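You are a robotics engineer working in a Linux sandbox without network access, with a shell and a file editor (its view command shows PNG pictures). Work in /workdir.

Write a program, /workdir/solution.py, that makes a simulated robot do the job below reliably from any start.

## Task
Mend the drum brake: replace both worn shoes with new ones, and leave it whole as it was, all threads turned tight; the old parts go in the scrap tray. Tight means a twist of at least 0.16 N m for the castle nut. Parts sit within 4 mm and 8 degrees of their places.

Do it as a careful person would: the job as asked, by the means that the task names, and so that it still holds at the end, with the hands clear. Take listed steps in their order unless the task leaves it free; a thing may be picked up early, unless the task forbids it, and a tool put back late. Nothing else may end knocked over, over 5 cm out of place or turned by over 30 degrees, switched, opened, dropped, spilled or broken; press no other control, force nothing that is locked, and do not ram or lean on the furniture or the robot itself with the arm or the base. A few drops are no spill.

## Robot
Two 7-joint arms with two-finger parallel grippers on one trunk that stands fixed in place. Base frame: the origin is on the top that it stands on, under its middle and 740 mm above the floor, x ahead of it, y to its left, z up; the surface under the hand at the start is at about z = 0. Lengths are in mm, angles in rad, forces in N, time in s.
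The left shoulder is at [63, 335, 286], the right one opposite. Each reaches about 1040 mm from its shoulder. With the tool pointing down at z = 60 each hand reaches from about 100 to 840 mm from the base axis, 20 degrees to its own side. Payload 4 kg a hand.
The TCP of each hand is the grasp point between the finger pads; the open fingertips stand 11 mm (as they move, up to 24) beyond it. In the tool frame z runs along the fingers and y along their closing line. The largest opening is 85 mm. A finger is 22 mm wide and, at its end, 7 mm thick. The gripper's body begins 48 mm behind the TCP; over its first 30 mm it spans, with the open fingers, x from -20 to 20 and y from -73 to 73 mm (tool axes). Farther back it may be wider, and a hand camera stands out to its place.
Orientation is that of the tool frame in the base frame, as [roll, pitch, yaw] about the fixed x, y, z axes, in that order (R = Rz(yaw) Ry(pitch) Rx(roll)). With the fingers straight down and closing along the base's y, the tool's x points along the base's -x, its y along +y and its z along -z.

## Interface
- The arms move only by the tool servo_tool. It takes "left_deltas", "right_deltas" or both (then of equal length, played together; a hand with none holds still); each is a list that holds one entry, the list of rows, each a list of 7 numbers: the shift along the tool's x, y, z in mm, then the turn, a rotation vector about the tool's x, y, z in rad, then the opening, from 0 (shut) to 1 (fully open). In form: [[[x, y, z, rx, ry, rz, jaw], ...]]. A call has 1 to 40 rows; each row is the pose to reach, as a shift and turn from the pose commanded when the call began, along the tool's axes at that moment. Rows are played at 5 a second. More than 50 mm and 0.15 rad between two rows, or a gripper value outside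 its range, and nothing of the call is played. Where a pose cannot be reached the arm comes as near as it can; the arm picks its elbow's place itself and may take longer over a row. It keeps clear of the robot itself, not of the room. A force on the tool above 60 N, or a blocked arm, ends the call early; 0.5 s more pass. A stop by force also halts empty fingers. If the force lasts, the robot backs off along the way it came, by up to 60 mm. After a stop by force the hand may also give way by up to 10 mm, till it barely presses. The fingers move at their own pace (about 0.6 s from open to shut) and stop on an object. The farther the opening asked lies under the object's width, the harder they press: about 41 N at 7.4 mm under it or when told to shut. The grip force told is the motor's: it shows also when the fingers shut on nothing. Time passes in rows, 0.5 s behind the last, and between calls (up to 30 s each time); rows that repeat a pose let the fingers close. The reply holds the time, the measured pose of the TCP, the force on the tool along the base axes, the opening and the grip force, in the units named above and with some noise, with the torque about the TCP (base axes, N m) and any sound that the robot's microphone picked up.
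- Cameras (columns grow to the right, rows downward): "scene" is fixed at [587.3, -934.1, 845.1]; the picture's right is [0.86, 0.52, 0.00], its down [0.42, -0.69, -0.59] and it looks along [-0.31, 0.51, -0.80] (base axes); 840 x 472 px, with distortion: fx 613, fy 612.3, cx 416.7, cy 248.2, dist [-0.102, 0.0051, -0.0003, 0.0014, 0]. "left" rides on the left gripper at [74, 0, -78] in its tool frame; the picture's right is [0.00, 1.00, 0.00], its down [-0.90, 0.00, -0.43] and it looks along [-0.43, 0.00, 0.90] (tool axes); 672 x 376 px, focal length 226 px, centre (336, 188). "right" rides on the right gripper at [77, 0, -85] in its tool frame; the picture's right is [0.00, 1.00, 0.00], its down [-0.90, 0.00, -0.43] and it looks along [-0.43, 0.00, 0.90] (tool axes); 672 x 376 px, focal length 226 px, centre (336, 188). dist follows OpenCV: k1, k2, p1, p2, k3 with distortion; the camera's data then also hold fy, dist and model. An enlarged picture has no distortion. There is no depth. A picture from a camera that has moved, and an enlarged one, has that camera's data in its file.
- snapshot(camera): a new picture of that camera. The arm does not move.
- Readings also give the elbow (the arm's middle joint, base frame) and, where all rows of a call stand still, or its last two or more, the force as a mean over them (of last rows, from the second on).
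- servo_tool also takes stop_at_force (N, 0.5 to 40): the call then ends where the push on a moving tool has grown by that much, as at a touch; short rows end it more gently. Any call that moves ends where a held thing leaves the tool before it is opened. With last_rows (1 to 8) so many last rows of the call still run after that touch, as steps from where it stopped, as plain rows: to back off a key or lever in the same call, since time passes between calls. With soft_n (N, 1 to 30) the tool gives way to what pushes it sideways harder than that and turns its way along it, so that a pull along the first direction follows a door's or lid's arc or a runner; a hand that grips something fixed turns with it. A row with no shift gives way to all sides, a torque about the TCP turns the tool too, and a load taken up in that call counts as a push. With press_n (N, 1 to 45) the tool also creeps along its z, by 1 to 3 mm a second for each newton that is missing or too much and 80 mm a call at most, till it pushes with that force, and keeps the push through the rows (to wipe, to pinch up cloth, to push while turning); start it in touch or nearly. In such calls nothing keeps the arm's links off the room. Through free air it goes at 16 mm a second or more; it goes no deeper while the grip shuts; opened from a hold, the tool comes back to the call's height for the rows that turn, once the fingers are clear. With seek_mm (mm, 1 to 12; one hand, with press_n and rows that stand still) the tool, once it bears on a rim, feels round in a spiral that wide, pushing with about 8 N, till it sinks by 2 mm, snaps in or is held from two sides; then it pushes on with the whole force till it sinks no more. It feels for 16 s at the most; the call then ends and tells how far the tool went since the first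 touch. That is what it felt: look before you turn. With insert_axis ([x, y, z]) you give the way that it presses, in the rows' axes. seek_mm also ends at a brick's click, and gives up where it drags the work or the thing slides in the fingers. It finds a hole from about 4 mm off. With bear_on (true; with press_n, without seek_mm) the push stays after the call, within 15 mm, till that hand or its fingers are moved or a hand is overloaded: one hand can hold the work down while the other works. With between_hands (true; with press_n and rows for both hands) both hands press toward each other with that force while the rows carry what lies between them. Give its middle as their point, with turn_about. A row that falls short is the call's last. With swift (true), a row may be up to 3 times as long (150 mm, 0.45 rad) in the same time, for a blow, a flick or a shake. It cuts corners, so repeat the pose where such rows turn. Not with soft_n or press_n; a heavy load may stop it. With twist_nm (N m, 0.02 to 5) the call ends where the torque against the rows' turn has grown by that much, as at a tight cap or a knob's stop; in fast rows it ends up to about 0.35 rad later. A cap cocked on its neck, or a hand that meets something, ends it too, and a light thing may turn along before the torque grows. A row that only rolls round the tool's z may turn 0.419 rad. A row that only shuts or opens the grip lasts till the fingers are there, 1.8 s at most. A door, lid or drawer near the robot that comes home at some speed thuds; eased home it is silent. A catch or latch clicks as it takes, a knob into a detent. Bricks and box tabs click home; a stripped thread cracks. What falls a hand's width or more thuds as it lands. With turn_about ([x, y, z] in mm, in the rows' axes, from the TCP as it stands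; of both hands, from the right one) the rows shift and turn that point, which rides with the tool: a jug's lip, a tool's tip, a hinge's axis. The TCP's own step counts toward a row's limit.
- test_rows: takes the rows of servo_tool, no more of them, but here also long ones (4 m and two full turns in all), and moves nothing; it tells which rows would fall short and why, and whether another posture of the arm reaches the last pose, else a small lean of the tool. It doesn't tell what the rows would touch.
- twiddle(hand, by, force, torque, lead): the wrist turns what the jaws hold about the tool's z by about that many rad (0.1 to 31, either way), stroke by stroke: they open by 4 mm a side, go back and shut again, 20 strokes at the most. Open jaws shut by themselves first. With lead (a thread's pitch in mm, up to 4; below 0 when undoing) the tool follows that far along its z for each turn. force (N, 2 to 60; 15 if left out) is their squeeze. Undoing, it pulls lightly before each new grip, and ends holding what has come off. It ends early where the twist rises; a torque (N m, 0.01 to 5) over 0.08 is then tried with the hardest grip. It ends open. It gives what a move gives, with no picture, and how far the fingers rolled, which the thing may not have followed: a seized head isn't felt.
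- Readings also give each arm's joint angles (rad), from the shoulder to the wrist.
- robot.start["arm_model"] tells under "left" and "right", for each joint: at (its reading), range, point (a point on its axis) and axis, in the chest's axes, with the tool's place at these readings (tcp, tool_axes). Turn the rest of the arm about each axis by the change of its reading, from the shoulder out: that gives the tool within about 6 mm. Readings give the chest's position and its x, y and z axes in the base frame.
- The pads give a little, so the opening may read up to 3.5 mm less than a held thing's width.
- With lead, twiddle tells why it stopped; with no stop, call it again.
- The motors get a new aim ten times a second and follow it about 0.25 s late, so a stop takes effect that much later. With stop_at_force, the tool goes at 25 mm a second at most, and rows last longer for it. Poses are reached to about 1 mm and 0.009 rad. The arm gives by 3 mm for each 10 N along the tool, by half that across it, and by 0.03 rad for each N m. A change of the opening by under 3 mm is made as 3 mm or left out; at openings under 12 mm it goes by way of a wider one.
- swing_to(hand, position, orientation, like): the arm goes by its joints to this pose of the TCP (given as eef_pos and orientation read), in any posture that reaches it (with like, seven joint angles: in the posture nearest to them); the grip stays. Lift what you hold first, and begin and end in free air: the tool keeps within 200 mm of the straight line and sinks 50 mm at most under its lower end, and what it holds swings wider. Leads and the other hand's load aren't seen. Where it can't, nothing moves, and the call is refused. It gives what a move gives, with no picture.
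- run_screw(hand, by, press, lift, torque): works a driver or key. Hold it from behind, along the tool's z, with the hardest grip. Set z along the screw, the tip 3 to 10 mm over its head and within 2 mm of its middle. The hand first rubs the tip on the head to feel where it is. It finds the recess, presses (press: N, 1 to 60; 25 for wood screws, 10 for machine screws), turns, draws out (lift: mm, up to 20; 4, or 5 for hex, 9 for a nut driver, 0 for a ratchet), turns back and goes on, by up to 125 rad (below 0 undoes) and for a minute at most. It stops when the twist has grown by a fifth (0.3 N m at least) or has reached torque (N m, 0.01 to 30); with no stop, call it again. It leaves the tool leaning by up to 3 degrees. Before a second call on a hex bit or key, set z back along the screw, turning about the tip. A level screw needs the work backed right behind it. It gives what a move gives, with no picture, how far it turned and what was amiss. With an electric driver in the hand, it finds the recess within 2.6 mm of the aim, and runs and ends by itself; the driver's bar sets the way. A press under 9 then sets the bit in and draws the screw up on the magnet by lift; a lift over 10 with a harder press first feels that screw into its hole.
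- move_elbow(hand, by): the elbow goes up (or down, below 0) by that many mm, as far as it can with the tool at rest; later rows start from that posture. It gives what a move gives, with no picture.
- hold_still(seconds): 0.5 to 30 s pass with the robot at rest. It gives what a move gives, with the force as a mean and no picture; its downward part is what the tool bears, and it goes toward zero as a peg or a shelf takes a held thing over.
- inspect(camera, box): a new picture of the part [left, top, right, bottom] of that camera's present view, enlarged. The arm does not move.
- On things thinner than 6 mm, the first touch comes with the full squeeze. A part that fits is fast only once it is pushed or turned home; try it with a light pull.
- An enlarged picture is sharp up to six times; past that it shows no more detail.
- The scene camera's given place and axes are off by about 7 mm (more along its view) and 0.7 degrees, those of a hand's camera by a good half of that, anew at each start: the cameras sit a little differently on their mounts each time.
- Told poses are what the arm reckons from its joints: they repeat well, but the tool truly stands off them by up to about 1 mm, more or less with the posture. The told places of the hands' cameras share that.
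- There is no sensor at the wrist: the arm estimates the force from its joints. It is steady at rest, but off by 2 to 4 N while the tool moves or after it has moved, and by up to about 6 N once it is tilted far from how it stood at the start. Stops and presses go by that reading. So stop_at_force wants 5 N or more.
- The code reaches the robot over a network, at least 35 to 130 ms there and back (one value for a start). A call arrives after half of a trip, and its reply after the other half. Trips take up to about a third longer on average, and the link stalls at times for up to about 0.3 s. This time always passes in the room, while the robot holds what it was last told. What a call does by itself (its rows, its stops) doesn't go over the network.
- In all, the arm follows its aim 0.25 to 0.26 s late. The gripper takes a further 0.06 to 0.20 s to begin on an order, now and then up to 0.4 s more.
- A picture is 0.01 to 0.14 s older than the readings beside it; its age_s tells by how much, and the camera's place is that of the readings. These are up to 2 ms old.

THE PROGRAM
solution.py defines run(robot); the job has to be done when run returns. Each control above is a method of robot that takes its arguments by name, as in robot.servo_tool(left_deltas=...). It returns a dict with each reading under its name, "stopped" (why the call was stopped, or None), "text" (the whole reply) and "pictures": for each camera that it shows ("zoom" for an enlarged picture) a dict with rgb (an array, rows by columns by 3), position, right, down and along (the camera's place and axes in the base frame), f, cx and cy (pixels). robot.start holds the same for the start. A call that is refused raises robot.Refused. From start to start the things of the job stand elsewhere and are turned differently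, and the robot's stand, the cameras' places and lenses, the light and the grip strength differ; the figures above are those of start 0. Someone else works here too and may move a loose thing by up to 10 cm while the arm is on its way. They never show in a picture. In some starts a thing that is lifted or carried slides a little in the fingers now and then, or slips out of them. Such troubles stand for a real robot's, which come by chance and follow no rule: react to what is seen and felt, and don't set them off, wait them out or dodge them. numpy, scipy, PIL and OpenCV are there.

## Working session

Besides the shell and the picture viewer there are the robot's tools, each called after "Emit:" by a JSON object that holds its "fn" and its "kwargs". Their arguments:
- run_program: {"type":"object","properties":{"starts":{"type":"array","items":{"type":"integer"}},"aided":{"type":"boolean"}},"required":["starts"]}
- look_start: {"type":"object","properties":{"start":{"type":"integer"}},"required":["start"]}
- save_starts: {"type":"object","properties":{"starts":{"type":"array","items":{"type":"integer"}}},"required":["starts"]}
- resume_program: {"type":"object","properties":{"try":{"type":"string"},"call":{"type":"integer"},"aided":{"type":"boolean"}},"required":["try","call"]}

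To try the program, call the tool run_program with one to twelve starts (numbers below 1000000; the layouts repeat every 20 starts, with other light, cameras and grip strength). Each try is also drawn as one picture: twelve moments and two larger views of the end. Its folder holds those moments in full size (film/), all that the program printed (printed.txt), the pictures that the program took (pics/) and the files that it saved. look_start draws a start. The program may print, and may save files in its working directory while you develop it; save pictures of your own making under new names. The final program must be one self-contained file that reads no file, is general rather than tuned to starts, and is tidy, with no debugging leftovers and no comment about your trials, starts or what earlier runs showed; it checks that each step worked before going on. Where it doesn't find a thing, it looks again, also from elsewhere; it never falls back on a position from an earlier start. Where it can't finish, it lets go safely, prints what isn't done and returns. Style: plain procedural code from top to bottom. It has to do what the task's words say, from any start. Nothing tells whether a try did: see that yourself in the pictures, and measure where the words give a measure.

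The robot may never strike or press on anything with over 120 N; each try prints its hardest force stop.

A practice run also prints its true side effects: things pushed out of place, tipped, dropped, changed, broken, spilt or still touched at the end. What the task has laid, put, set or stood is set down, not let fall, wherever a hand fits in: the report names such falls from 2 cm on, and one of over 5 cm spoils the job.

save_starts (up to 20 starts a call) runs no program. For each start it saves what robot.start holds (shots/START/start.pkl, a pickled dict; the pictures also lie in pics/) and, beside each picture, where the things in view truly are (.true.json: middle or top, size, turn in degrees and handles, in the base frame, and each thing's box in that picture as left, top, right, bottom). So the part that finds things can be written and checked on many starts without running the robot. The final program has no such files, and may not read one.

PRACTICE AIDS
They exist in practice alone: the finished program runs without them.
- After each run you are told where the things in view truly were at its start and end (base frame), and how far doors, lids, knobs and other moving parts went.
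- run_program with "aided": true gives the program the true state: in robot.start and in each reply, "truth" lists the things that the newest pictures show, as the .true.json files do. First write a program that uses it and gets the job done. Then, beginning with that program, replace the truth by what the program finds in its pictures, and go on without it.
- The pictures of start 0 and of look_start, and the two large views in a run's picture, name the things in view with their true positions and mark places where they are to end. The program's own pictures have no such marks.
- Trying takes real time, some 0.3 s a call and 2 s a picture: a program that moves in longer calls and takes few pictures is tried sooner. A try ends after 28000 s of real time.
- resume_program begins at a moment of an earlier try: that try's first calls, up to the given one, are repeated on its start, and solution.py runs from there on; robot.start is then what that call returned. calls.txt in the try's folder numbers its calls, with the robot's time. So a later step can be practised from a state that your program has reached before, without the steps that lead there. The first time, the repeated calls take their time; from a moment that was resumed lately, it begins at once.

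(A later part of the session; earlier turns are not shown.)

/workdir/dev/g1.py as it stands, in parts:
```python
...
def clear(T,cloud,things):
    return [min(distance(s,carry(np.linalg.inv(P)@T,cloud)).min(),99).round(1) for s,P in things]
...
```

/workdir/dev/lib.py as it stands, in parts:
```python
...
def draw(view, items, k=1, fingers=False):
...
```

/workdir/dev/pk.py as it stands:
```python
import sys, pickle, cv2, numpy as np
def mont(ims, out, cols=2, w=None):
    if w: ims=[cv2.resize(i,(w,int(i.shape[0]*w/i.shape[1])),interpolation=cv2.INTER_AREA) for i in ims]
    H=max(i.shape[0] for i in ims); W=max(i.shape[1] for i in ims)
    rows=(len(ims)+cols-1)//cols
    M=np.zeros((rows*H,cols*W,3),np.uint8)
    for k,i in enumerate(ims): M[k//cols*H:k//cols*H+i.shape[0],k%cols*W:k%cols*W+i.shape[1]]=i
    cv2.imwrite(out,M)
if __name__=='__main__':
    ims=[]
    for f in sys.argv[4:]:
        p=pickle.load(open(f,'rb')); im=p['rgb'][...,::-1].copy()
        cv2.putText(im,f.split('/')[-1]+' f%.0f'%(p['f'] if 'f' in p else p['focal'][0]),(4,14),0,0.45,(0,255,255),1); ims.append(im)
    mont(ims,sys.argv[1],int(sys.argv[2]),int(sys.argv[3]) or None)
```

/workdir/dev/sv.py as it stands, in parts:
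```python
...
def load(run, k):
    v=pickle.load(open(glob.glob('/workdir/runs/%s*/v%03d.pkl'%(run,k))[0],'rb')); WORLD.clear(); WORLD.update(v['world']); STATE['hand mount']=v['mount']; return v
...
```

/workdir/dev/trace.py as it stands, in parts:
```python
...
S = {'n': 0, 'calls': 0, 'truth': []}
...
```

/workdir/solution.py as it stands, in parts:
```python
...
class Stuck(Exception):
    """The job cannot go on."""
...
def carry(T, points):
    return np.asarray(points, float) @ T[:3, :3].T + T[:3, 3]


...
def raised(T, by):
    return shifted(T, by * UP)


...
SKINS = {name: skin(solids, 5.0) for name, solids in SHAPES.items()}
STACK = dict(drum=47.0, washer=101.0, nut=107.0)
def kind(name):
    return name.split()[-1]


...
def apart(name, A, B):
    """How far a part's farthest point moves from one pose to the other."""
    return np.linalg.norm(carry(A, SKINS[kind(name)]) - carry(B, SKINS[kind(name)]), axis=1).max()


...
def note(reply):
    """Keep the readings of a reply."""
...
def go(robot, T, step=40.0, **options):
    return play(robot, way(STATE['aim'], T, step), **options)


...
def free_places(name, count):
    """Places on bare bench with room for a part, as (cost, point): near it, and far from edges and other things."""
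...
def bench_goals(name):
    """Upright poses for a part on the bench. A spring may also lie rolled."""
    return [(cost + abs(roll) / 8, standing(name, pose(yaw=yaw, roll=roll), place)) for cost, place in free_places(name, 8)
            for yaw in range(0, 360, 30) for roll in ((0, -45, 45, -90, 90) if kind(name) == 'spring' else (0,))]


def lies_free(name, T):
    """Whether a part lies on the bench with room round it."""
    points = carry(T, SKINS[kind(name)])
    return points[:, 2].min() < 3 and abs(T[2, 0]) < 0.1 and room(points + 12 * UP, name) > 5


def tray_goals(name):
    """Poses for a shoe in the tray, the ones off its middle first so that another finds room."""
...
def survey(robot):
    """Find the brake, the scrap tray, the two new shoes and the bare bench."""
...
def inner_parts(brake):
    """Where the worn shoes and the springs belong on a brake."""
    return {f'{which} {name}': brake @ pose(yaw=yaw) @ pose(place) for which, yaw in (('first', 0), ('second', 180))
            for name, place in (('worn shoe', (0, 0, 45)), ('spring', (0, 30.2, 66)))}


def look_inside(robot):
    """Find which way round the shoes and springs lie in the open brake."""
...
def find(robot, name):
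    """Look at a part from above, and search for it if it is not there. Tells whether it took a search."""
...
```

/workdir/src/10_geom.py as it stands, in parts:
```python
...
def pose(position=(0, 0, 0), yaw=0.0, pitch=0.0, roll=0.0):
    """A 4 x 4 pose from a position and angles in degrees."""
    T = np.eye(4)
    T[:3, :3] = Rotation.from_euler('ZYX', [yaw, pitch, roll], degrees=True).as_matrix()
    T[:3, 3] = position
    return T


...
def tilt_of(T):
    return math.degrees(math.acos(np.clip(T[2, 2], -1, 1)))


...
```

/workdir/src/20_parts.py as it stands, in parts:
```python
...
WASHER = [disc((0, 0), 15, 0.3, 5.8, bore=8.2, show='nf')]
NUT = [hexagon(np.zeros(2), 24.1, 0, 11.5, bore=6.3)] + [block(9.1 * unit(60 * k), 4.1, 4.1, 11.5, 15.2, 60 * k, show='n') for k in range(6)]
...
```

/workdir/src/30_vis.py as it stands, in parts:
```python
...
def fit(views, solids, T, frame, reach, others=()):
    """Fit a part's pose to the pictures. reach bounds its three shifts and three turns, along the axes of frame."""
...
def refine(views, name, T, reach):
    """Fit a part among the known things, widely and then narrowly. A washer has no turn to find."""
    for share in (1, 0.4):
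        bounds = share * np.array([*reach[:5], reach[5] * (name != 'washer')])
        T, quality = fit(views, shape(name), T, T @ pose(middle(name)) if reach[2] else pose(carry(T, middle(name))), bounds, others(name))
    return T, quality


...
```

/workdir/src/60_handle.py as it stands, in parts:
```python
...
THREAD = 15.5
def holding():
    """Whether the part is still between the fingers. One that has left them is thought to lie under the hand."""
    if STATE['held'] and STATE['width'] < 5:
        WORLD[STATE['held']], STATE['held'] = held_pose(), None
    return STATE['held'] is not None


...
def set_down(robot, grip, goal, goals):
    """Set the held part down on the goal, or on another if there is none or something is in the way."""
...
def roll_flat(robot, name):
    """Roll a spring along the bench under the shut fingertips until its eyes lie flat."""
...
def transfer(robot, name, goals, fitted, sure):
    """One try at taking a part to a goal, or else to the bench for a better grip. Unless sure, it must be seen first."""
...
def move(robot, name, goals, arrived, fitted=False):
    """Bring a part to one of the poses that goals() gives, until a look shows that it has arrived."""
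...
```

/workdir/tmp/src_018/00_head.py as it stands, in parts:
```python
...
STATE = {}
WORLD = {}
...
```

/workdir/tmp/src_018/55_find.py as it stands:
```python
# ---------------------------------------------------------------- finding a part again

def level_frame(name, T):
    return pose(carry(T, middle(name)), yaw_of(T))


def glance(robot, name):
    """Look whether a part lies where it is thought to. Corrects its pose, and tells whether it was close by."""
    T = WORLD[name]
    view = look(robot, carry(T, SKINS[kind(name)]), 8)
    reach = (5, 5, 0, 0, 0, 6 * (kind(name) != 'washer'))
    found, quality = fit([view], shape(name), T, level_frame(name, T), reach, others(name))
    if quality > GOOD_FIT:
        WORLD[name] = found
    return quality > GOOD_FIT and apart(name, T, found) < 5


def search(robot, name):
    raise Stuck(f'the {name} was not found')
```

```bash
cd /workdir; cat src/55_find.py src/60_handle.py src/70_job.py; cat dev/trace.py | head -30; cat dev/mkres.py; cat mk.sh
```

```text
# ---------------------------------------------------------------- finding a part again

GREATEST_TILT = dict(nut=180, washer=90, drum=180, spring=90, shoe=180, tray=0)
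PERIOD = dict(nut=60, washer=5, drum=72, spring=180, shoe=360, tray=180)


def glance(robot, name):
    """Look whether a part lies as and about where it is thought to, and if so correct its pose."""
    view = look(robot, carry(WORLD[name], SKINS[kind(name)]), 8)
    T, quality = refine([view], name, WORLD[name], (5, 5, 0, 0, 0, 6))
    _, if_tilted = refine([view], name, T, (3, 3, 4, 8, 8, 3))
    if quality > max(GOOD_FIT, if_tilted - 0.15):
        WORLD[name] = T
    return WORLD[name] is T


def look_from(robot, point, twist, side, points, margin):
    """A picture of the points, taken with the hand over a point but stepped aside."""
    spoke = (point - SHOULDER) * [1, 1, 0]
    visit(robot, upright(point - spoke * max(0, 1 - 580 / np.linalg.norm(spoke)), twist) @ pose((-30, side, 0)))
    return look(robot, points, margin)


def hunt(robot, name, centre):
    """Look for a part round a place, however it lies and on whatever. Tells whether it is there."""
    centre, size, thought = centre * [1, 1, 0], girth(name), WORLD[name]
    known = np.vstack([carry(T, SKINS[kind(other)]) for other, T in WORLD.items() if other not in (name, 'arm')])
    top = known[np.abs(known - centre)[:, :2].max(1) < 110 + size, 2].max(initial=0) * (name != 'tray')
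    twists = sorted((-135, -45, 45, 135), reverse=bool(STATE['wrist roll'] > 0))
    views = [look_from(robot, centre + (150 + size) * UP, twist, 70, [centre, centre + top * UP], 100 + size) for twist in twists]
    poses = [standing(name, pose(yaw=yaw, pitch=tilt) @ pose(yaw=spin), np.zeros(3))
             for tilt in range(0, GREATEST_TILT[kind(name)] + 1, 15)
             for yaw in np.linspace(0, 360, max(1, round(24 * unit(tilt)[1])), endpoint=False)
             for spin in range(0, PERIOD[kind(name)], 15 if tilt % 180 else 5)]
    matches = spot(views, shape(name), poses, centre, 110, np.clip(size / 20, 1.8, 3), top + 3, name)
    fits = fit_matches(views, name, matches, (3, 3, 3, 9, 9, 9), 16)
    for likely, score in fits[:2]:
        if score > 0.6:
            WORLD[name], point = likely, carry(likely, middle(name))
            close = [look_from(robot, point + (50 + size) * UP, twists[-1] / 3, side, point, size + 10) for side in (-45, 45)]
            T, quality = best_of(refine(close, name, T, (2, 2, 2, 7, 7, 7)) for T, rival in fits[:6] if rival > score - 0.2)
            if quality > GOOD_FIT:
                spins = range(0, 360, 72) if name == 'drum' else (0,)
                WORLD[name] = min((T @ pose(yaw=spin) for spin in spins), key=lambda U: abs(wrap(yaw_of(U) - yaw_of(thought))))
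                return True
    WORLD[name] = thought
    return False


def changed_places(robot, name):
    """The places on the bench that differ most from the first pictures, apart from where known things are or were."""
    points, total, count = STATE['map'] + 5 * UP, 0, 0
    things = [*STATE['first world'].items(), *(item for item in WORLD.items() if item[0] != name)]
    for before in STATE['first views']:
        visit(robot, before['tool'])
        now = look(robot)
        covered = cover(now, [carry(T, SKINS[kind(thing)]) for thing, T in things])
        pixels = project(now, points)
        seen = unhidden(now, pixels) & (sample(cv2.dilate(covered, np.ones((5, 5))), pixels)[..., 0] == 0)
        change = (sample(shades(now), pixels) - sample(shades(before), project(before, points))) * seen[..., None]
        total = total + seen * np.sqrt(blur(np.linalg.norm(blur(change, 1.5) - blur(change, 10), axis=-1), 3))
        count = count + seen
    change, places = total / (count + 0.5) * (STATE['heights'] < 100), []
    for _ in range(3):
        places.append(points.reshape(-1, 3)[change.argmax()].astype(float))
        change[np.linalg.norm(points - places[-1], axis=-1) < 100] = 0
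    return places


def search(robot, name):
    """Find a part that is not where it was thought to be: there about, where the bench has changed, or on the larger things."""
    last, STATE['jaw'] = carry(WORLD[name], middle(name)), 0.0
    if not hunt(robot, name, last):
        places = changed_places(robot, name) + [WORLD[other][:3, 3] for other in ('brake', 'drum', 'tray') if other in WORLD]
        if not any(hunt(robot, name, place) for place in places):
            raise Stuck(f'the {name} was not found')


def find(robot, name):
    """Look at a part from above, and search for it if it is not there. Tells whether it took a search."""
    point = carry(WORLD[name], middle(name))
    visit(robot, upright(point + (75 + girth(name) / 2) * UP, np.clip(posture(STATE['aim'])[1], -135, 135)) @ pose((-30, 0, 0)))
    if glance(robot, name):
        return False
    search(robot, name)
    return True


# ---------------------------------------------------------------- taking and putting

STAND_BACK = pose((0, 0, -60))
VIEWPOINT = pose((-30, 0, -75))
THREAD = 15.5


def holding():
    """Whether the part is still between the fingers. One that has left them is thought to lie under the hand."""
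    if STATE['held'] and STATE['width'] < 5:
        WORLD[STATE['held']], STATE['held'] = held_pose(), None
    return STATE['held'] is not None


def let_go(robot, opening):
    """Open the fingers and draw them back."""
    if STATE['held']:
        WORLD[STATE['held']], STATE['held'] = held_pose(), None
    set_jaw(robot, opening)
    go(robot, STATE['aim'] @ STAND_BACK, 8)


def creep(robot, T, force, slack):
    """Feel towards a pose until the hand is within slack of it, or bears twice at one place. Tells whether it got there."""
    for _ in range(4):
        before = STATE['tool'][:3, 3]
        stopped = go(robot, T, 3, stop_at_force=force)
        left = np.linalg.norm(STATE['tool'][:3, 3] - T[:3, 3])
        if not stopped or left < slack or np.linalg.norm(STATE['tool'][:3, 3] - before) < 2:
            break
    return left < slack + 1


def on_spindle(T):
    return np.linalg.norm(carry(np.linalg.inv(WORLD['brake']), T[:3, 3])[:2]) < 3 and tilt_of(T) < 8


def turn_nut(robot, by, torque):
    """Turn the nut with the wrist until the robot tells why it stopped."""
    for _ in range(5):
        reply = note(robot.twiddle(hand='right', by=by, force=25, lead=math.copysign(1.5, by), torque=torque))
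        STATE['aim'] = STATE['tool']
        if 'off its thread' in reply['text'] or 'twist' in (reply['stopped'] or ''):
            break
    return reply['stopped'] or ''


def take(robot, name, grip):
    """Grip a part and lift it clear; the nut is unscrewed first. Tells whether it is in the hand."""
    at = WORLD[name] @ grip['pose']
    if not go(robot, at @ STAND_BACK, 8, stop_at_force=15) and creep(robot, at, 7, 1.5):
        if name == 'nut' and on_spindle(WORLD[name]):
            STATE['tight'] = False
            turn_nut(robot, -31, 1.0)
        if abs(set_jaw(robot, 0) - grip['width']) < 4:
            STATE['held'], STATE['grip'] = name, grip['held']
            del WORLD[name]
            if creep(robot, raised(STATE['aim'], headroom(STATE['aim'])), 15, 5) or not holding():
                return holding()
            creep(robot, at, 7, 1.5)
    let_go(robot, grip['opening'])
    return False


def check_grip(robot):
    """Look how the part sits between the fingers, where it may have slid or swung."""
    name, T = STATE['held'], held_pose()
    view = look(robot, carry(T, SKINS[kind(name)]), 8)
    pads, spin, roll = STATE['tool'] @ pose((0, 0, 20)), name != 'washer', 0.0
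    if kind(name) == 'spring':
        roll = best_of((roll, fit([view], SPRING, T @ pose(roll=roll), T, (3, 1, 0, 0, 0, 0))[1]) for roll in range(-48, 49, 6))[0]
    flat, flat_quality = fit([view], shape(name), T @ pose(roll=roll), pose(pads[:3, 3]), (2.5, 2.5, 0, 0, 0, 3 * spin))
    swung, _ = fit([view], shape(name), flat, pads, (6, 0, 6, 0, 10, 0))
    free, quality = fit([view], shape(name), swung, pads, (1.5, 1.5, 1.5, 2, 2, 2 * spin))
    T, quality = best_of([(flat, flat_quality), (free, quality - 0.06)])
    if quality > 0.4:
        STATE['grip'] = np.linalg.inv(T @ pose(roll=-roll)) @ STATE['tool']


def bring(robot, goal, force):
    """Carry the held part over a pose and lower it until it bears. Gives how far above the pose that is."""
    stopped = visit(robot, goal @ STATE['grip'])
    if not holding() or stopped:
        return np.inf
    check_grip(robot)
    go(robot, raised(goal, held_pose()[2, 3] - goal[2, 3]) @ STATE['grip'], 10)
    creep(robot, raised(goal, -3) @ STATE['grip'], force, 4.5)
    return held_pose()[2, 3] - goal[2, 3] if holding() else np.inf


def seat(robot, grip, goal):
    """Feel the held part into its seat and leave it there; the nut is turned tight."""
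    name = STATE['held']
    for side in (0, 0, 1, 2, 3, 4):
        if holding() and bring(robot, shifted(goal, unit(90 * side) * (side > 0)), 10) < 2.5:
            if name == 'nut':
                STATE['tight'] = 'twist' in turn_nut(robot, 31, 0.3)
                goal = held_pose()
            let_go(robot, grip['opening'])
            WORLD[name] = levelled(goal)


def set_down(robot, grip, goal, goals):
    """Set the held part down on the goal, or on another if there is none or something is in the way."""
    name = STATE['held']
    for _ in range(3):
        goal = (plan(name, goals, [dict(grip, held=STATE['grip'])]) or goals[0])[1] if goal is None else goal
        height = bring(robot, goal, 6)
        farther = [(cost, T) for cost, T in goals if np.linalg.norm(carry(T, middle(name)) - carry(goal, middle(name))) > 35]
        if not holding() or height < 8 or not farther:
            break
        goal, goals = None, farther
    if holding():
        let_go(robot, grip['opening'])
        if height < 8:
            WORLD[name] = goal


def roll_flat(robot, name):
    """Roll a spring along the bench under the shut fingertips until its eyes lie flat."""
    T, STATE['jaw'] = WORLD[name], 0.0
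    drag = round(math.atan2(T[2, 1], T[2, 2]) / (math.pi / 4)) * 10 * unit(yaw_of(T) + 90)
    touch = T[:3, 3] * [1, 1, 0] - drag / 4 + (10.5 + tip_reach(0)) * UP
    at = min((pose(touch, yaw_of(T) + turn) @ FINGERS_DOWN for turn in (90, -90)), key=lambda U: abs(posture(U)[1]))
    if not visit(robot, at) and not go(robot, at, 3, stop_at_force=25):
        go(robot, shifted(at, drag), 1.5, stop_at_force=25)
        WORLD[name] = levelled(shifted(T, drag / 2))
    let_go(robot, 0)


def transfer(robot, name, goals, fitted, sure):
    """One try at taking a part to a goal, or else to the bench for a better grip. Unless sure, it must be seen first."""
    usual = [grip for grip in GRIPS[kind(name)] if not grip['makeshift']]
    direct = plan(name, goals(), usual) or (None if fitted else plan(name, goals(), GRIPS[kind(name)]))
    grip, goal = direct or regrip_plan(name, goals())
    STATE['jaw'] = grip['opening']
    stopped = visit(robot, WORLD[name] @ grip['pose'] @ VIEWPOINT)
    if not glance(robot, name) and not sure:
        return
    if stopped or not take(robot, name, grip):
        grip['cost'] += 2
    elif direct and fitted:
        seat(robot, grip, goal)
        goal = direct = None
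    elif direct and 'worn' in name and not visit(robot, goal @ STATE['grip']) and not glance(robot, 'tray'):
        search(robot, 'tray')
        goal = None
    if holding():
        set_down(robot, grip, goal, goals() if direct else bench_goals(name))


def move(robot, name, goals, arrived, fitted=False):
    """Bring a part to one of the poses that goals() gives, until a look shows that it has arrived."""
    searched = False
    for _ in range(14):
        if kind(name) == 'spring' and tilt_of(WORLD[name]) > 20 and lies_free(name, WORLD[name]):
            roll_flat(robot, name)
        else:
            transfer(robot, name, goals, fitted, searched)
        searched = find(robot, name)
        if arrived(WORLD[name]):
            return
    raise Stuck(f'the {name} could not be brought to its place')


# ---------------------------------------------------------------- the job

def park(robot, name):
    """Lay a part on free bench."""
    move(robot, name, lambda: bench_goals(name), lambda T: tilt_of(T) < 6 and lies_free(name, T))


def in_tray(T):
    points = carry(np.linalg.inv(WORLD['tray']) @ T, SKINS['shoe'])
    return (np.abs(points[:, :2]) < [85, 80]).all() and points[:, 2].min() < 30


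def scrap(robot, name):
    """Lay a worn shoe in the scrap tray."""
    move(robot, name, lambda: tray_goals(name), in_tray)


def refit(robot, name, seats, play):
    """Put a part on one of its seats, to within that play."""
    move(robot, name, lambda: [(tilt_of(T) / 5, T) for T in seats], lambda T: min(apart(name, T, U) for U in seats) < play, True)


def spring_seats(shoes, side):
    """A spring's two ways to lie on the pins of the shoes as they stand."""
    a, b = carry(WORLD[shoes[0]], (33.2, 30.2 * side, 21)), carry(WORLD[shoes[1]], (33.2, -30.2 * side, 21))
    yaw = math.degrees(math.atan2(*(side * (a - b))[1::-1]))
    return [pose((a + b) / 2, yaw + turn, 0, roll) for roll in (0, -9, 9, -12, 12, -15, 15) for turn in (0, 180)]


def run(robot):
    STATE.update({'hand mount': np.eye(4), 'held': None, 'kept for the drum': [], 'jaw': 85.0, 'tight': False})
    WORLD.clear()
    note(robot.start)
    STATE['aim'] = STATE['tool']
    survey(robot)
    homes = {name: WORLD[name] for name in STACK}
    WORLD.update(inner_parts(WORLD['brake']))
    STATE['kept for the drum'] = [place for _, place in free_places('drum', 1)]
    for name in ('nut', 'washer', 'drum'):
        park(robot, name)
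    STATE['kept for the drum'] = []
    look_inside(robot)
    for name in ('first spring', 'second spring'):
        park(robot, name)
    seats = [WORLD['first worn shoe'], WORLD['second worn shoe']]
    for name in ('first worn shoe', 'second worn shoe'):
        scrap(robot, name)
    shoes = ['first new shoe', 'second new shoe']
    for name, seat in zip(shoes, seats):
        refit(robot, name, [seat], 1.5)
    for name, side in (('first spring', 1), ('second spring', -1)):
        refit(robot, name, spring_seats(shoes, side), 3)
    for name in ('drum', 'washer'):
        refit(robot, name, [homes[name]], 2.5)
    move(robot, 'nut', lambda: [(0, raised(homes['nut'], THREAD))], lambda T: STATE['tight'], True)
    visit(robot, upright(WORLD['brake'][:3, 3] + 250 * UP, 0))


# ---- debugging wrappers (development only)
import pickle, time, copy
np.set_printoptions(suppress=True, linewidth=220)
S = {'n': 0, 'calls': 0, 'truth': []}
def say(T):
    return 'None' if T is None else '%s y%.1f t%.1f' % (T[:3, 3].round(1), yaw_of(T), tilt_of(T))
def tr(name):
    T = WORLD[name] if name in WORLD else held_pose(); c = carry(T, middle(name))
    L = [t for t in S['truth'] if kind(name) in t['name'] and 'centre' in t and 'plate' not in t['name']]
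    if not L: return ''
    t = min(L, key=lambda t: np.linalg.norm(c - t['centre']))
    return ' TRUE d%s y%s t%s' % ((c - t['centre']).round(1), t['yaw'], t.get('tilt'))
def log(*a): print('%3d %4.0f' % (S['calls'], S.get('clock', 0)), *a, flush=True)
def wrapfn(name, after):
    f = globals()[name]
    def g(*a, **k):
        S['q'] = [] if name in ('glance', 'check_grip', 'look_inside') else S.get('q', []); t0 = time.process_time()
        r = f(*a, **k); S['dt'] = time.process_time() - t0; after(r, *a, **k); return r
    globals()[name] = g
def qs(): return 'q ' + ' '.join('%.2f' % q for q in S['q'][-4:]) + ' v%d' % S['n']
wrapfn('fit', lambda r, *a, **k: S['q'].append(r[1]))
def _look(v, *a, **k):
    S['n'] += 1
    pickle.dump(dict(v, world=dict(WORLD), mount=STATE['hand mount'], held=STATE.get('held'), grip=STATE.get('grip'), truth=S['truth']), open('v%03d.pkl' % S['n'], 'wb'))
wrapfn('look', _look)
wrapfn('glance', lambda r, robot, name: log('  glance', name, bool(r), say(WORLD[name]), qs(), tr(name)))
def _cg(r, robot):
    D = np.linalg.inv(S['G0'] @ pose((0, 0, 20))) @ STATE['grip'] @ pose((0, 0, 20))
# python3 dev/mkres.py RUN_DIR CALL [extra.py] [patch-code]: solution.py that carries on from the move that began at CALL
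import sys, glob, pickle, base64, zlib, numpy as np
run, call = sys.argv[1], int(sys.argv[2])
files=sorted(glob.glob('/workdir/runs/%s*/s[0-9]*.pkl'%run), key=lambda f:int(f.split('/')[-1][1:-4]))
snaps=[pickle.load(open(f,'rb')) for f in files if int(f.split('/')[-1][1:-4])<=call]
St=snaps[-1][1]
for k in ('inland','heights'): St[k]=St[k].astype(np.float16)
St.pop('first views',None)
blob=base64.b85encode(zlib.compress(pickle.dumps(([w for w,_ in snaps],St)),9)).decode()
src=''.join(open(f).read() for f in sorted(glob.glob('/workdir/src/*.py')))+open('/workdir/dev/trace.py').read()
src+='''
import base64, zlib
WORLDS, SAVED = pickle.loads(zlib.decompress(base64.b85decode(%r)))
S['calls'] = %d
def survey(robot):
    aim = STATE['aim']; tool = STATE['tool']
    STATE.update({k: v.astype(float) if k in ('inland', 'heights') else v for k, v in SAVED.items()}); WORLD.update(WORLDS.pop(0))
    STATE['map'] = ground_grid(WORLD['brake'][:3, 3], 480, MAP_GRID)
    %s
_real_move, _real_inside = move, look_inside
def move(robot, name, *a, **k):
    if WORLDS:
        WORLD.clear(); WORLD.update(WORLDS.pop(0))
        if not WORLDS: %s
        return
    return _real_move(robot, name, *a, **k)
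def look_inside(robot):
    if S['calls'] > %d: _real_inside(robot)
''' % (blob, call, 'pass', sys.argv[4] if len(sys.argv)>4 else 'pass', call)
if len(sys.argv)>3 and sys.argv[3]: src+=open(sys.argv[3]).read()
open('/workdir/solution.py','w').write(src); print(len(src))
cat src/*.py dev/trace.py > solution.py
```

Emit:
{"fn": "resume_program", "kwargs": {"try": "021_start23", "call": 267}}

```text
start 23: the program ran to its end; ended at 1073 s after 57 calls; force stops 0; side effects: none; picture: runs/022_start23/film.png
truly, at the start (base frame, mm): new brake shoe middle [454.0, -372.0, 14.0], turned 55.0 degrees; new brake shoe middle [339.0, -619.0, 14.0], turned 31.0 degrees; brake drum middle [297.0, -396.0, 74.0], turned -45.0 degrees; thick brass washer middle [297.0, -396.0, 104.0], turned -45.0 degrees; castle nut middle [297.0, -396.0, 114.0], turned -45.0 degrees; scrap tray top [159.0, -138.0, 4.0], turned -45.0 degrees; leaflet middle [585.0, -197.0, 133.0], turned -42.0 degrees
truly, at the end (base frame, mm): green return spring middle [319.0, -375.0, 66.0], turned -45.0 degrees; brake drum middle [297.0, -396.0, 74.0], turned -45.0 degrees; thick brass washer middle [298.0, -396.0, 104.0], turned -46.0 degrees; castle nut middle [297.0, -396.0, 115.0], turned 153.0 degrees; worn shoe middle [130.0, -107.0, 18.0], turned -45.0 degrees; worn shoe middle [194.0, -171.0, 18.0], turned 135.0 degrees; leaflet middle [585.0, -197.0, 133.0], turned -42.0 degrees; scrap tray middle [159.0, -138.0, 18.0], turned -45.0 degrees
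force: [1.38, -2.14, -1.57]
right_moment: [0.15, 0.15, 0.16]
right_width: 36.0
right_grip_force: 0.1
right_joint angles: [0.047, 0.14, 0.358, 2.393, -0.08, 0.604, -1.625]
right_elbow: [120.9, -332.9, 701.7]
chest position: [-0.0, 0.1, 285.7]
chest axes: [[1.0, 0.0, 0.0], [0.0, 1.0, 0.0], [0.0, 0.0, 1.0]]
fingers rolled: 11.886
strokes: 6
stopped: the twist at the wrist rose to the torque asked for
open yaw -114.5 M [0.11, 0.12, 0.16] w 36.0 
shut yaw -114.7 M [0.23, 0.02, 0.03] w 24.0 
on 0 yaw -116.3 M [0.13, 0.03, 0.54] w 24.0 
on 1 yaw -118.4 M [0.35, 0.18, 0.69] w 24.4 
on 2 yaw -121.0 M [0.08, 0.07, 0.76] w 24.8 
on 3 yaw -123.5 M [0.3, 0.2, 0.34] w 25.2 
on 4 yaw -126.2 M [0.01, 0.3, 0.15] w 25.6 
on 5 yaw -128.8 M [0.12, 0.39, 0.43] w 26.0 
on 6 yaw -131.2 M [0.14, 0.3, 0.42] w 26.4 
on 7 yaw -133.8 M [-0.04, 0.19, -0.06] w 26.8 
on 8 yaw -136.4 M [0.07, 0.13, 0.26] w 27.2 
on 9 yaw -138.9 M [0.25, 0.11, 0.08] w 27.2 
on 10 yaw -141.6 M [0.07, -0.03, -0.06] w 27.6 
on 11 yaw -143.9 M [0.16, 0.1, -0.11] w 27.6 
on 12 yaw -146.5 M [0.06, 0.18, -0.14] w 27.6 
on 13 yaw -149.3 M [0.07, -0.21, 0.14] w 27.6 
back 0 yaw -145.5 M [0.02, -0.28, -0.2] w 27.6 
back 1 yaw -141.3 M [-0.07, -0.19, -0.1] w 27.2 
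back 2 yaw -137.1 M [-0.11, -0.17, 0.13] w 27.2 
back 3 yaw -132.9 M [0.14, 0.1, 0.57] w 26.4 
back 4 yaw -128.7 M [0.34, 0.06, 0.5] w 26.0 
back 5 yaw -124.6 M [0.02, -0.25, 0.59] w 25.2 
back 6 yaw -120.9 M [-0.1, -0.27, 0.3] w 24.4 
back 7 yaw -117.9 M [0.08, 0.1, -0.31] w 24.0 
back 8 yaw -114.1 M [0.07, -0.02, -0.52] w 24.8 
back 9 yaw -110.0 M [0.11, -0.2, -0.28] w 25.6 
back 10 yaw -106.1 M [0.19, -0.19, -0.41] w 26.0 
back 11 yaw -101.9 M [0.21, 0.36, -0.35] w 26.8 
open yaw -101.4 M [0.18, 0.1, -0.09] w 40.4
```

```bash
cd /workdir; cat runs/021*/printed.txt | tail -45; cat dev/sv.py; cat dev/lib.py; grep -n "twiddle" runs/018*/printed.txt
```

```text
175    0 plan first spring to [ 275.8 -417.    66.2] y135.0 t9.0 G [-14.   0.  23.] [ 0.31  0.   -0.95]  post [404.   3.] [340.  -6.] tight 3.5 3.9 3s
178  614   glance first spring True [ 324.7 -204.4    6. ] y-149.9 t0.0 q 0.84 0.84 0.90 0.90 v1  TRUE d[ 0.7 -0.4  0. ] y30.0 t0
183  628   take first spring True w 11.6 z 68
186  636   grip [ 0.7  0.2 -0.3] [-0.  -0.  -0.1] q 0.23 0.61 0.63 0.64 v2 w 11.6  TRUE d[-0.1  0.7  0.2] y-45.0 t9
189  643   bring 0.6 F [ 0.6  0.7 -0.4]
193  649   glance first spring True [ 276.2 -417.5   66.2] y134.6 t0.0 q 0.88 0.88 0.87 0.87 v3  TRUE d[ 0.2 -0.5  0.2] y-45.0 t0
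201  667   glance second spring True [ 573.5 -427.7    6. ] y0.4 t0.0 q 0.71 0.71 0.72 0.70 v4  TRUE d[-0.5  0.3  0. ] y0.0 t0
201  667 plan second spring to [ 318.6 -374.4   66.2] y-45.0 t9.0 G [16. -0. 23.] [-0.31  0.   -0.95]  post [634.   9.] [395. -33.] tight 3.5 3.4 4s
202  676     elbow [389.1, -460.1, 514.0] [-21.  58. -29.  59.  24.  87.  -5.]
203  676   glance second spring True [ 573.4 -427.9    6. ] y0.5 t0.0 q 0.91 0.91 0.91 0.90 v5  TRUE d[-0.6  0.1  0. ] y0.0 t0
208  689   take second spring True w 11.6 z 68
211  696   grip [ 1.5  0.1 -0.8] [-0.6  0.4  0.4] q 0.34 0.62 0.74 0.70 v6 w 11.6  TRUE d[-0.3  0.8  0.5] y-45.0 t10
214  704   bring 0.5 F [1.9 0.9 1.5]
218  710   glance second spring True [ 319.2 -374.8   66.2] y-44.9 t0.0 q 0.86 0.87 0.87 0.86 v7  TRUE d[0.2 0.2 0.2] y-45.0 t0
218  710 plan drum to [ 297.3 -395.8   47. ] y99.0 t0.0 G [-0. -0. 61.] [ 0.  0. -1.]  post [438.  -2.] [279.  -5.] tight 0.1 0.0 0s
220  716   glance drum True [ 441.3 -528.6    0.4] y90.3 t0.1 q 0.88 0.87 0.89 0.89 v8  TRUE d[0.3 0.4 0.6] y-54.0 t0
225  729   take drum True w 39.6 z 100
228  736   grip [0.1 0.2 0.5] [-0.2  0.1  0. ] q 0.72 0.79 0.79 v9 w 39.6  TRUE d[0.3 0.3 0.5] y-45.0 t0
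231  743   bring 0.2 F [ 0.3 -0.5 -4. ]
235  749   glance drum True [ 296.6 -396.3   47. ] y99.1 t0.0 q 0.92 0.92 0.91 0.91 v10  TRUE d[-0.4 -0.3  0.2] y-45.0 t0
235  749 plan washer to [ 297.3 -395.8  101. ] y44.9 t0.0 G [ 0. -0. 25.] [-0.  0. -1.]  post [287. -12.] [288.   0.] tight 5.0 4.1 2s
237  756   glance washer True [ 249.1 -540.5   -0.4] y-0.3 t0.0 q 0.85 0.85 0.87 0.86 v11  TRUE d[ 0.1 -0.5 -0.4] y-90.0 t0
242  769   take washer True w 29.6 z 64
245  775   grip [ 1.5  0.  -0.7] [ 0.2  1.4 -0. ] q 0.81 0.96 0.94 v12 w 29.6  TRUE d[-1.5 -0.1 -1.1] y-45.0 t0
248  781   bring 2.1 F [ 0.2 -1.5  0.1]
252  787   glance washer True [ 297.6 -396.   101. ] y44.9 t0.0 q 0.91 0.90 0.95 0.96 v13  TRUE d[-0.4 -0.   0.1] y-47.0 t0
252  787 plan nut to [ 297.3 -395.8  122.5] y75.1 t0.0 G [-0. -0. 26.] [ 0.  0. -1.]  post [329.  -7.] [300.   1.] tight 4.4 0.3 0s
254  792   glance nut True [ 382.  -287.8   -0.5] y90.3 t0.1 q 0.88 0.88 0.88 0.88 v14  TRUE d[ 0.   0.2 -0.9] y-30.0 t0
259  804   take nut True w 24.0 z 66
262  810   grip [1.2 0.3 0. ] [-0.  -0.   0.1] q 0.84 0.82 0.83 v15 w 24.0  TRUE d[-0.5  0.  -0.8] y-45.0 t1
264  814   bring -3.1 F [ 0.9  0.9 -0.4]
265  876     twiddle 31 [297.0, -396.2, 140.5] w 36.0 M [0.13, 0.09, -0.03] None ['fingers rolled: 15.184', 'strokes: 6']
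266  939     twiddle 31 [297.0, -396.2, 136.2] w 36.0 M [0.2, 0.0, -0.02] None ['fingers rolled: 14.137', 'strokes: 6']
267 1004     twiddle 31 [296.9, -396.2, 133.8] w 36.0 M [0.22, 0.01, 0.03] the twist at the wrist rose to the torque asked for ['fingers rolled: 10.542', 'strokes: 6']
271 1010   glance nut True [ 296.9 -396.   108.2] y-17.5 t0.0 q 0.95 0.95 0.96 0.96 v16  TRUE d[-0.1 -0.   0.8] y162.0 t0
from lib import *
def load(run, k):
    v=pickle.load(open(glob.glob('/workdir/runs/%s*/v%03d.pkl'%(run,k))[0],'rb')); WORLD.clear(); WORLD.update(v['world']); STATE['hand mount']=v['mount']; return v
if __name__=='__main__':
    ims=[]
    for k in map(int,sys.argv[3:]):
        v=load(sys.argv[1],k)
        items=[(shape(v['held']),v['tool']@np.linalg.inv(v['grip']))] if v['held'] else []
        im=draw(v,items); cv2.putText(im,'v%d'%k,(4,16),0,0.6,(0,255,255),2); ims.append(im)
    mont(ims,'tmp/a.png',int(sys.argv[2]))
# loads the source pieces for offline work
import math, functools, glob, pickle, sys, time, numpy as np, cv2
from scipy.spatial.transform import Rotation
from scipy.ndimage import maximum_filter1d
np.set_printoptions(suppress=True, linewidth=220)
for _f in sorted(glob.glob('/workdir/src/*.py')):
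    exec(compile(open(_f).read(), _f, 'exec'))
STATE['hand mount'] = np.eye(4); STATE['held'] = None
from pk import mont
def oldview(f):
    p = pickle.load(open(f, 'rb')); T = np.eye(4); T[:3, :3] = p['R']; T[:3, 3] = p['p']
    return make_view(p, T, p['w'])
def draw(view, items, k=1, fingers=False):
    im = cv2.resize(view['rgb'][..., ::-1], None, fx=k, fy=k, interpolation=cv2.INTER_CUBIC).copy()
    for n, (solids, T) in enumerate(items):
        l = trace(view, solids, T, [it for m, it in enumerate(items) if m != n], gap=max(0.4, 5 * pixel_size(view, T[:3, 3]) / k))
        for u in project(view, carry(T, l['points'])):
            cv2.circle(im, tuple(((u + 0.5) * k * 16 - 8).astype(int)), 12, (255, 0, 255), -1, cv2.LINE_AA, 4)
    if fingers:
        cs, _ = cv2.findContours(cv2.resize(finger_mask(view), None, fx=k, fy=k), cv2.RETR_LIST, cv2.CHAIN_APPROX_NONE); cv2.drawContours(im, cs, -1, (0, 255, 255), 1)
    return im
def newview(f):
    return pickle.load(open(f, 'rb'))
def views(run):
    return {int(f.split('/')[-1][1:3]): newview(f) for f in sorted(glob.glob(f'/workdir/runs/{run}*/v*.pkl'))}
import json
def truth(n):
    T = {}
    for c in ('scene', 'right', 'left'):
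        for t in json.load(open(f'/workdir/shots/{n}/pics/000_{c}.true.json'))['things']:
            T[(t['name'], str(t.get('centre', t.get('top'))))] = t
    return list(T.values())
def true_of(n, name):
    return [t for t in truth(n) if name in t['name']]
SET = [0, 2, 4, 5, 6, 7, 11, 14, 16, 17, 18, 19]
5: 27  143     twiddle -31 [297.2, -396.0, 137.1] w 36.0 M [0.36, 0.02, -0.11] None ['fingers rolled: -15.184', 'strokes: 6']
6: 28  214     twiddle -31 [297.5, -396.5, 140.0] w 36.0 M [-0.12, 0.22, 0.04] None ['fingers rolled: -12.741', 'strokes: 5']
7: 29  281     twiddle -31 [296.7, -395.9, 147.0] w 24.0 M [0.19, -0.09, -0.04] it has come off its thread and is still held ['fingers rolled: -12.566', 'strokes: 5']
```

```bash
cd /workdir; cat > dev/w1.py <<'E'
from sv import *
ims=[]
v=load('021',12); T=v['tool']@np.linalg.inv(v['grip'])
STATE.update(tool=v['tool'],grip=v['grip'],held='washer')
pads=v['tool']@pose((0,0,20))
flat,fq=fit([v],WASHER,T,pose(pads[:3,3]),(2.5,2.5,0,0,0,0))
sw,q1=fit([v],WASHER,flat,pads,(6,0,6,0,10,0)); fr,q2=fit([v],WASHER,sw,pads,(1.5,1.5,1.5,2,2,0))
print(T[:3,3],flat[:3,3],fq,sw[:3,3],q1,fr[:3,3],q2,tilt_of(fr),[t for t in v['truth'] if 'washer' in t['name']])
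ims+=[draw(v,[(WASHER,flat)]),draw(v,[(WASHER,fr)])]
v=load('021',14); T,q=refine([v],'nut',WORLD['nut'],(5,5,0,0,0,6)); ims.append(draw(v,[(NUT,T)])); print(q)
v=load('021',15); ims.append(draw(v,[(NUT,v['tool']@np.linalg.inv(v['grip']))]))
mont(ims,'tmp/a.png',2)
E
python3 dev/w1.py
```

```text
[ 296.98980678 -395.53801111  138.49024382] [ 295.88270986 -395.25808915  138.49024382] 0.8088870096083894 [ 295.42914369 -395.13746816  137.87819439] 0.9574034536550379 [ 295.39470273 -395.09590005  137.81572469] 0.9445233144606286 1.4673291027183326 [{'name': 'thick brass washer', 'centre': [297.0, -395.0, 142.0], 'size': [30.0, 30.0, 6.0], 'yaw': -45.0, 'tilt': 0, 'foot_top_z': [139.0, 145.0]}]
0.8808045573988079
```

View /workdir/tmp/a.png

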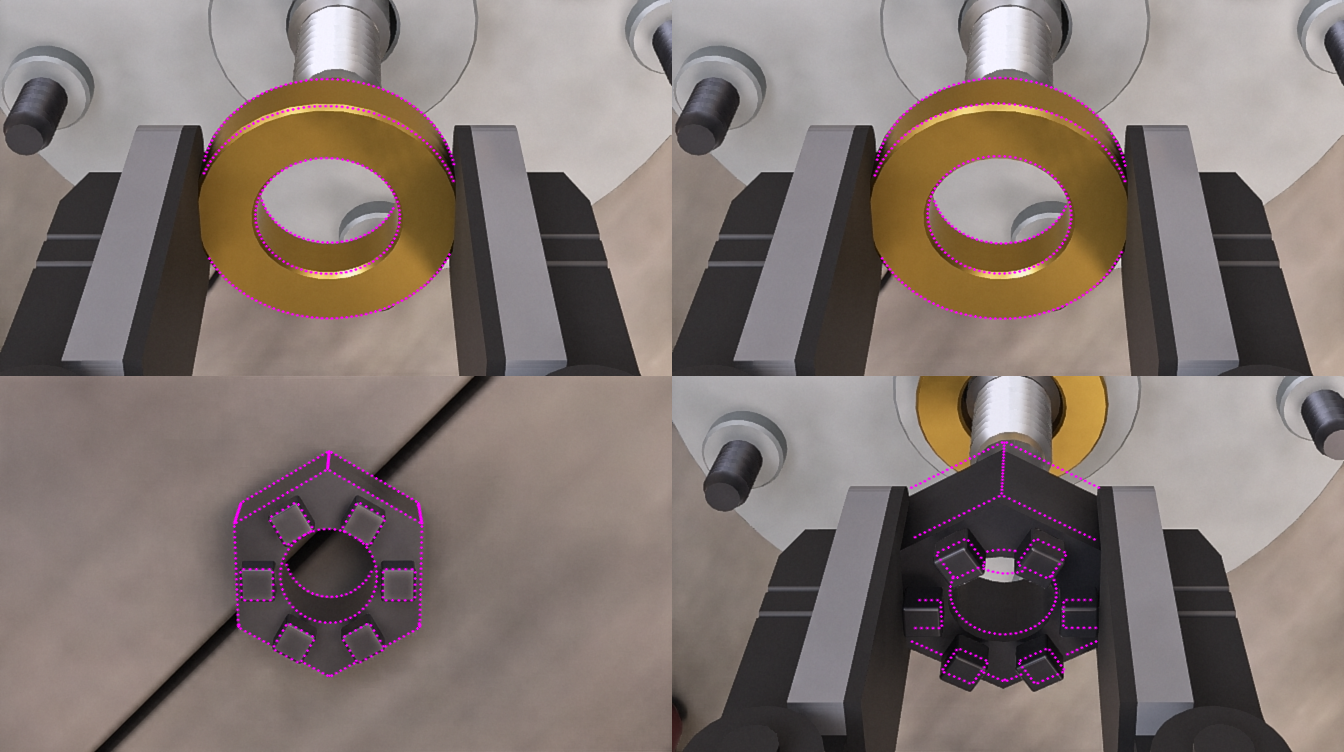

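```bash
cd /workdir; python3 - <<'E'
import re
p='src/60_handle.py'; s=open(p).read()
s=s.replace("THREAD = 15.5\n","THREAD = 11.0\n")
s=s.replace("(side > 0)), 10) < 2.5:","(side > 0)), 10) < 4:")
s=s.replace('''    searched = False
    for _ in range(14):
        if kind(name) == 'spring' and tilt_of(WORLD[name]) > 20 and lies_free(name, WORLD[name]):
            roll_flat(robot, name)
        else:
            transfer(robot, name, goals, fitted, searched)
        searched = find(robot, name)
        if arrived(WORLD[name]):
            return
    raise Stuck(f'the {name} could not be brought to its place')
''','''    searched, tries = False, 0
    while not arrived(WORLD[name]):
        if tries == 14:
            raise Stuck(f'the {name} could not be brought to its place')
        if kind(name) == 'spring' and tilt_of(WORLD[name]) > 20 and lies_free(name, WORLD[name]):
            roll_flat(robot, name)
        else:
            transfer(robot, name, goals, fitted, searched)
        searched, tries = find(robot, name), tries + 1
''')
open(p,'w').write(s)
open('src/70_job.py','w').write('''# ---------------------------------------------------------------- the job

WORN_SHOES = ('first worn shoe', 'second worn shoe')
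NEW_SHOES = ('first new shoe', 'second new shoe')
SPRINGS = ('first spring', 'second spring')
STEPS = ('take off the nut, the washer and the drum', 'unhook the springs', 'lay the worn shoes in the scrap tray',
         'fit the new shoes and the springs', 'put back the drum and the washer', 'turn the nut tight')


def park(robot, name):
    """Lay a part on free bench."""
    move(robot, name, lambda: bench_goals(name), lambda T: tilt_of(T) < 6 and lies_free(name, T))


def in_tray(T):
    points = carry(np.linalg.inv(WORLD['tray']) @ T, SKINS['shoe'])
    return (np.abs(points[:, :2]) < [85, 80]).all() and points[:, 2].min() < 30


def scrap(robot, name):
    """Lay a worn shoe in the scrap tray."""
    move(robot, name, lambda: tray_goals(name), in_tray)


def sits(name, T, seats):
    """Whether a part in that pose sits on one of its seats."""
    return min(apart(name, T, U) for U in seats) < (2 if kind(name) == 'shoe' else 3)


def refit(robot, name, seats):
    """Put a part on one of its seats."""
    move(robot, name, lambda: [(tilt_of(T) / 5, T) for T in seats], lambda T: sits(name, T, seats), True)


def spring_seats(name):
    """A spring's ways to lie on the pins of the new shoes as they stand."""
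    side = 1 if name == SPRINGS[0] else -1
    a, b = (carry(WORLD[shoe], (33.2, 30.2 * side * k, 21)) for shoe, k in zip(NEW_SHOES, (1, -1)))
    yaw = math.degrees(math.atan2(*(side * (a - b))[1::-1]))
    return [pose((a + b) / 2, yaw + turn, 0, roll) for roll in (0, -9, 9, -12, 12, -15, 15) for turn in (0, 180)]


def rebuild(robot, seats):
    """Fit the new shoes and hook on the springs, until a last look shows all four in their places."""
    for _ in range(4):
        for name in NEW_SHOES:
            if not sits(name, WORLD[name], seats[name]):
                for spring in SPRINGS:
                    park(robot, spring)
                refit(robot, name, seats[name])
        find(robot, NEW_SHOES[0])
        if not all(sits(name, WORLD[name], seats[name]) for name in NEW_SHOES):
            continue
        for name in SPRINGS:
            refit(robot, name, spring_seats(name))
        for name in (SPRINGS[0], *NEW_SHOES):
            find(robot, name)
        if all(sits(name, WORLD[name], seats.get(name) or spring_seats(name)) for name in NEW_SHOES + SPRINGS):
            return
    raise Stuck('the new shoes and the springs do not stay in their places')


def mend(robot):
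    """Do the steps in their order, and count each when a look has shown it done."""
    survey(robot)
    homes = {name: WORLD[name] for name in STACK}
    WORLD.update(inner_parts(WORLD['brake']))
    STATE['kept for the drum'] = [place for _, place in free_places('drum', 1)]
    for name in ('nut', 'washer', 'drum'):
        park(robot, name)
    STATE['kept for the drum'] = []
    STATE['steps done'] += 1

    look_inside(robot)
    for name in SPRINGS:
        park(robot, name)
    STATE['steps done'] += 1

    seats = {new: [WORLD[worn]] for new, worn in zip(NEW_SHOES, WORN_SHOES)}
    for name in WORN_SHOES:
        scrap(robot, name)
    STATE['steps done'] += 1

    rebuild(robot, seats)
    STATE['steps done'] += 1

    for name in ('drum', 'washer'):
        refit(robot, name, [homes[name]])
    STATE['steps done'] += 1

    move(robot, 'nut', lambda: [(0, raised(homes['nut'], THREAD))],
         lambda T: STATE['tight'] and np.linalg.norm(T[:3, 3] - homes['nut'][:3, 3]) < 3, True)
    STATE['steps done'] += 1


def withdraw(robot):
    """Set down whatever the hand holds, and lift it clear."""
    if holding():
        width = round(STATE['width'])
        grip = dict(pose=STATE['grip'], held=STATE['grip'], width=width, opening=width + 8, cost=0)
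        set_down(robot, grip, None, bench_goals(STATE['held']))
    go(robot, raised(STATE['aim'], max(0, 250 - STATE['aim'][2, 3])), 15)


def run(robot):
    WORLD.clear()
    STATE.update({'hand mount': np.eye(4), 'held': None, 'jaw': 85.0, 'steps done': 0})
    note(robot.start)
    STATE['aim'] = STATE['tool']
    try:
        mend(robot)
        print('The brake is mended.')
    except (Stuck, robot.Refused) as trouble:
        print(f'Stopped: {trouble}. Not done: {"; ".join(STEPS[STATE["steps done"]:])}.')
    withdraw(robot)
''')
E
sh mk.sh; python3 -c "
import ast;ast.parse(open('solution.py').read())"
```

```text
(no output)
```

```bash
cd /workdir; sed -i "s/'jaw': 85.0, 'steps done': 0})/'jaw': 85.0, 'tight': False, 'steps done': 0})/" src/70_job.py; cat >> dev/trace.py <<'E'
import builtins
_LOG = open('log.txt', 'w')
def log(*a): builtins.print('%3d %4.0f' % (S['calls'], S.get('clock', 0)), *a, file=_LOG, flush=True)
E
sh mk.sh
```

```text
(no output)
```

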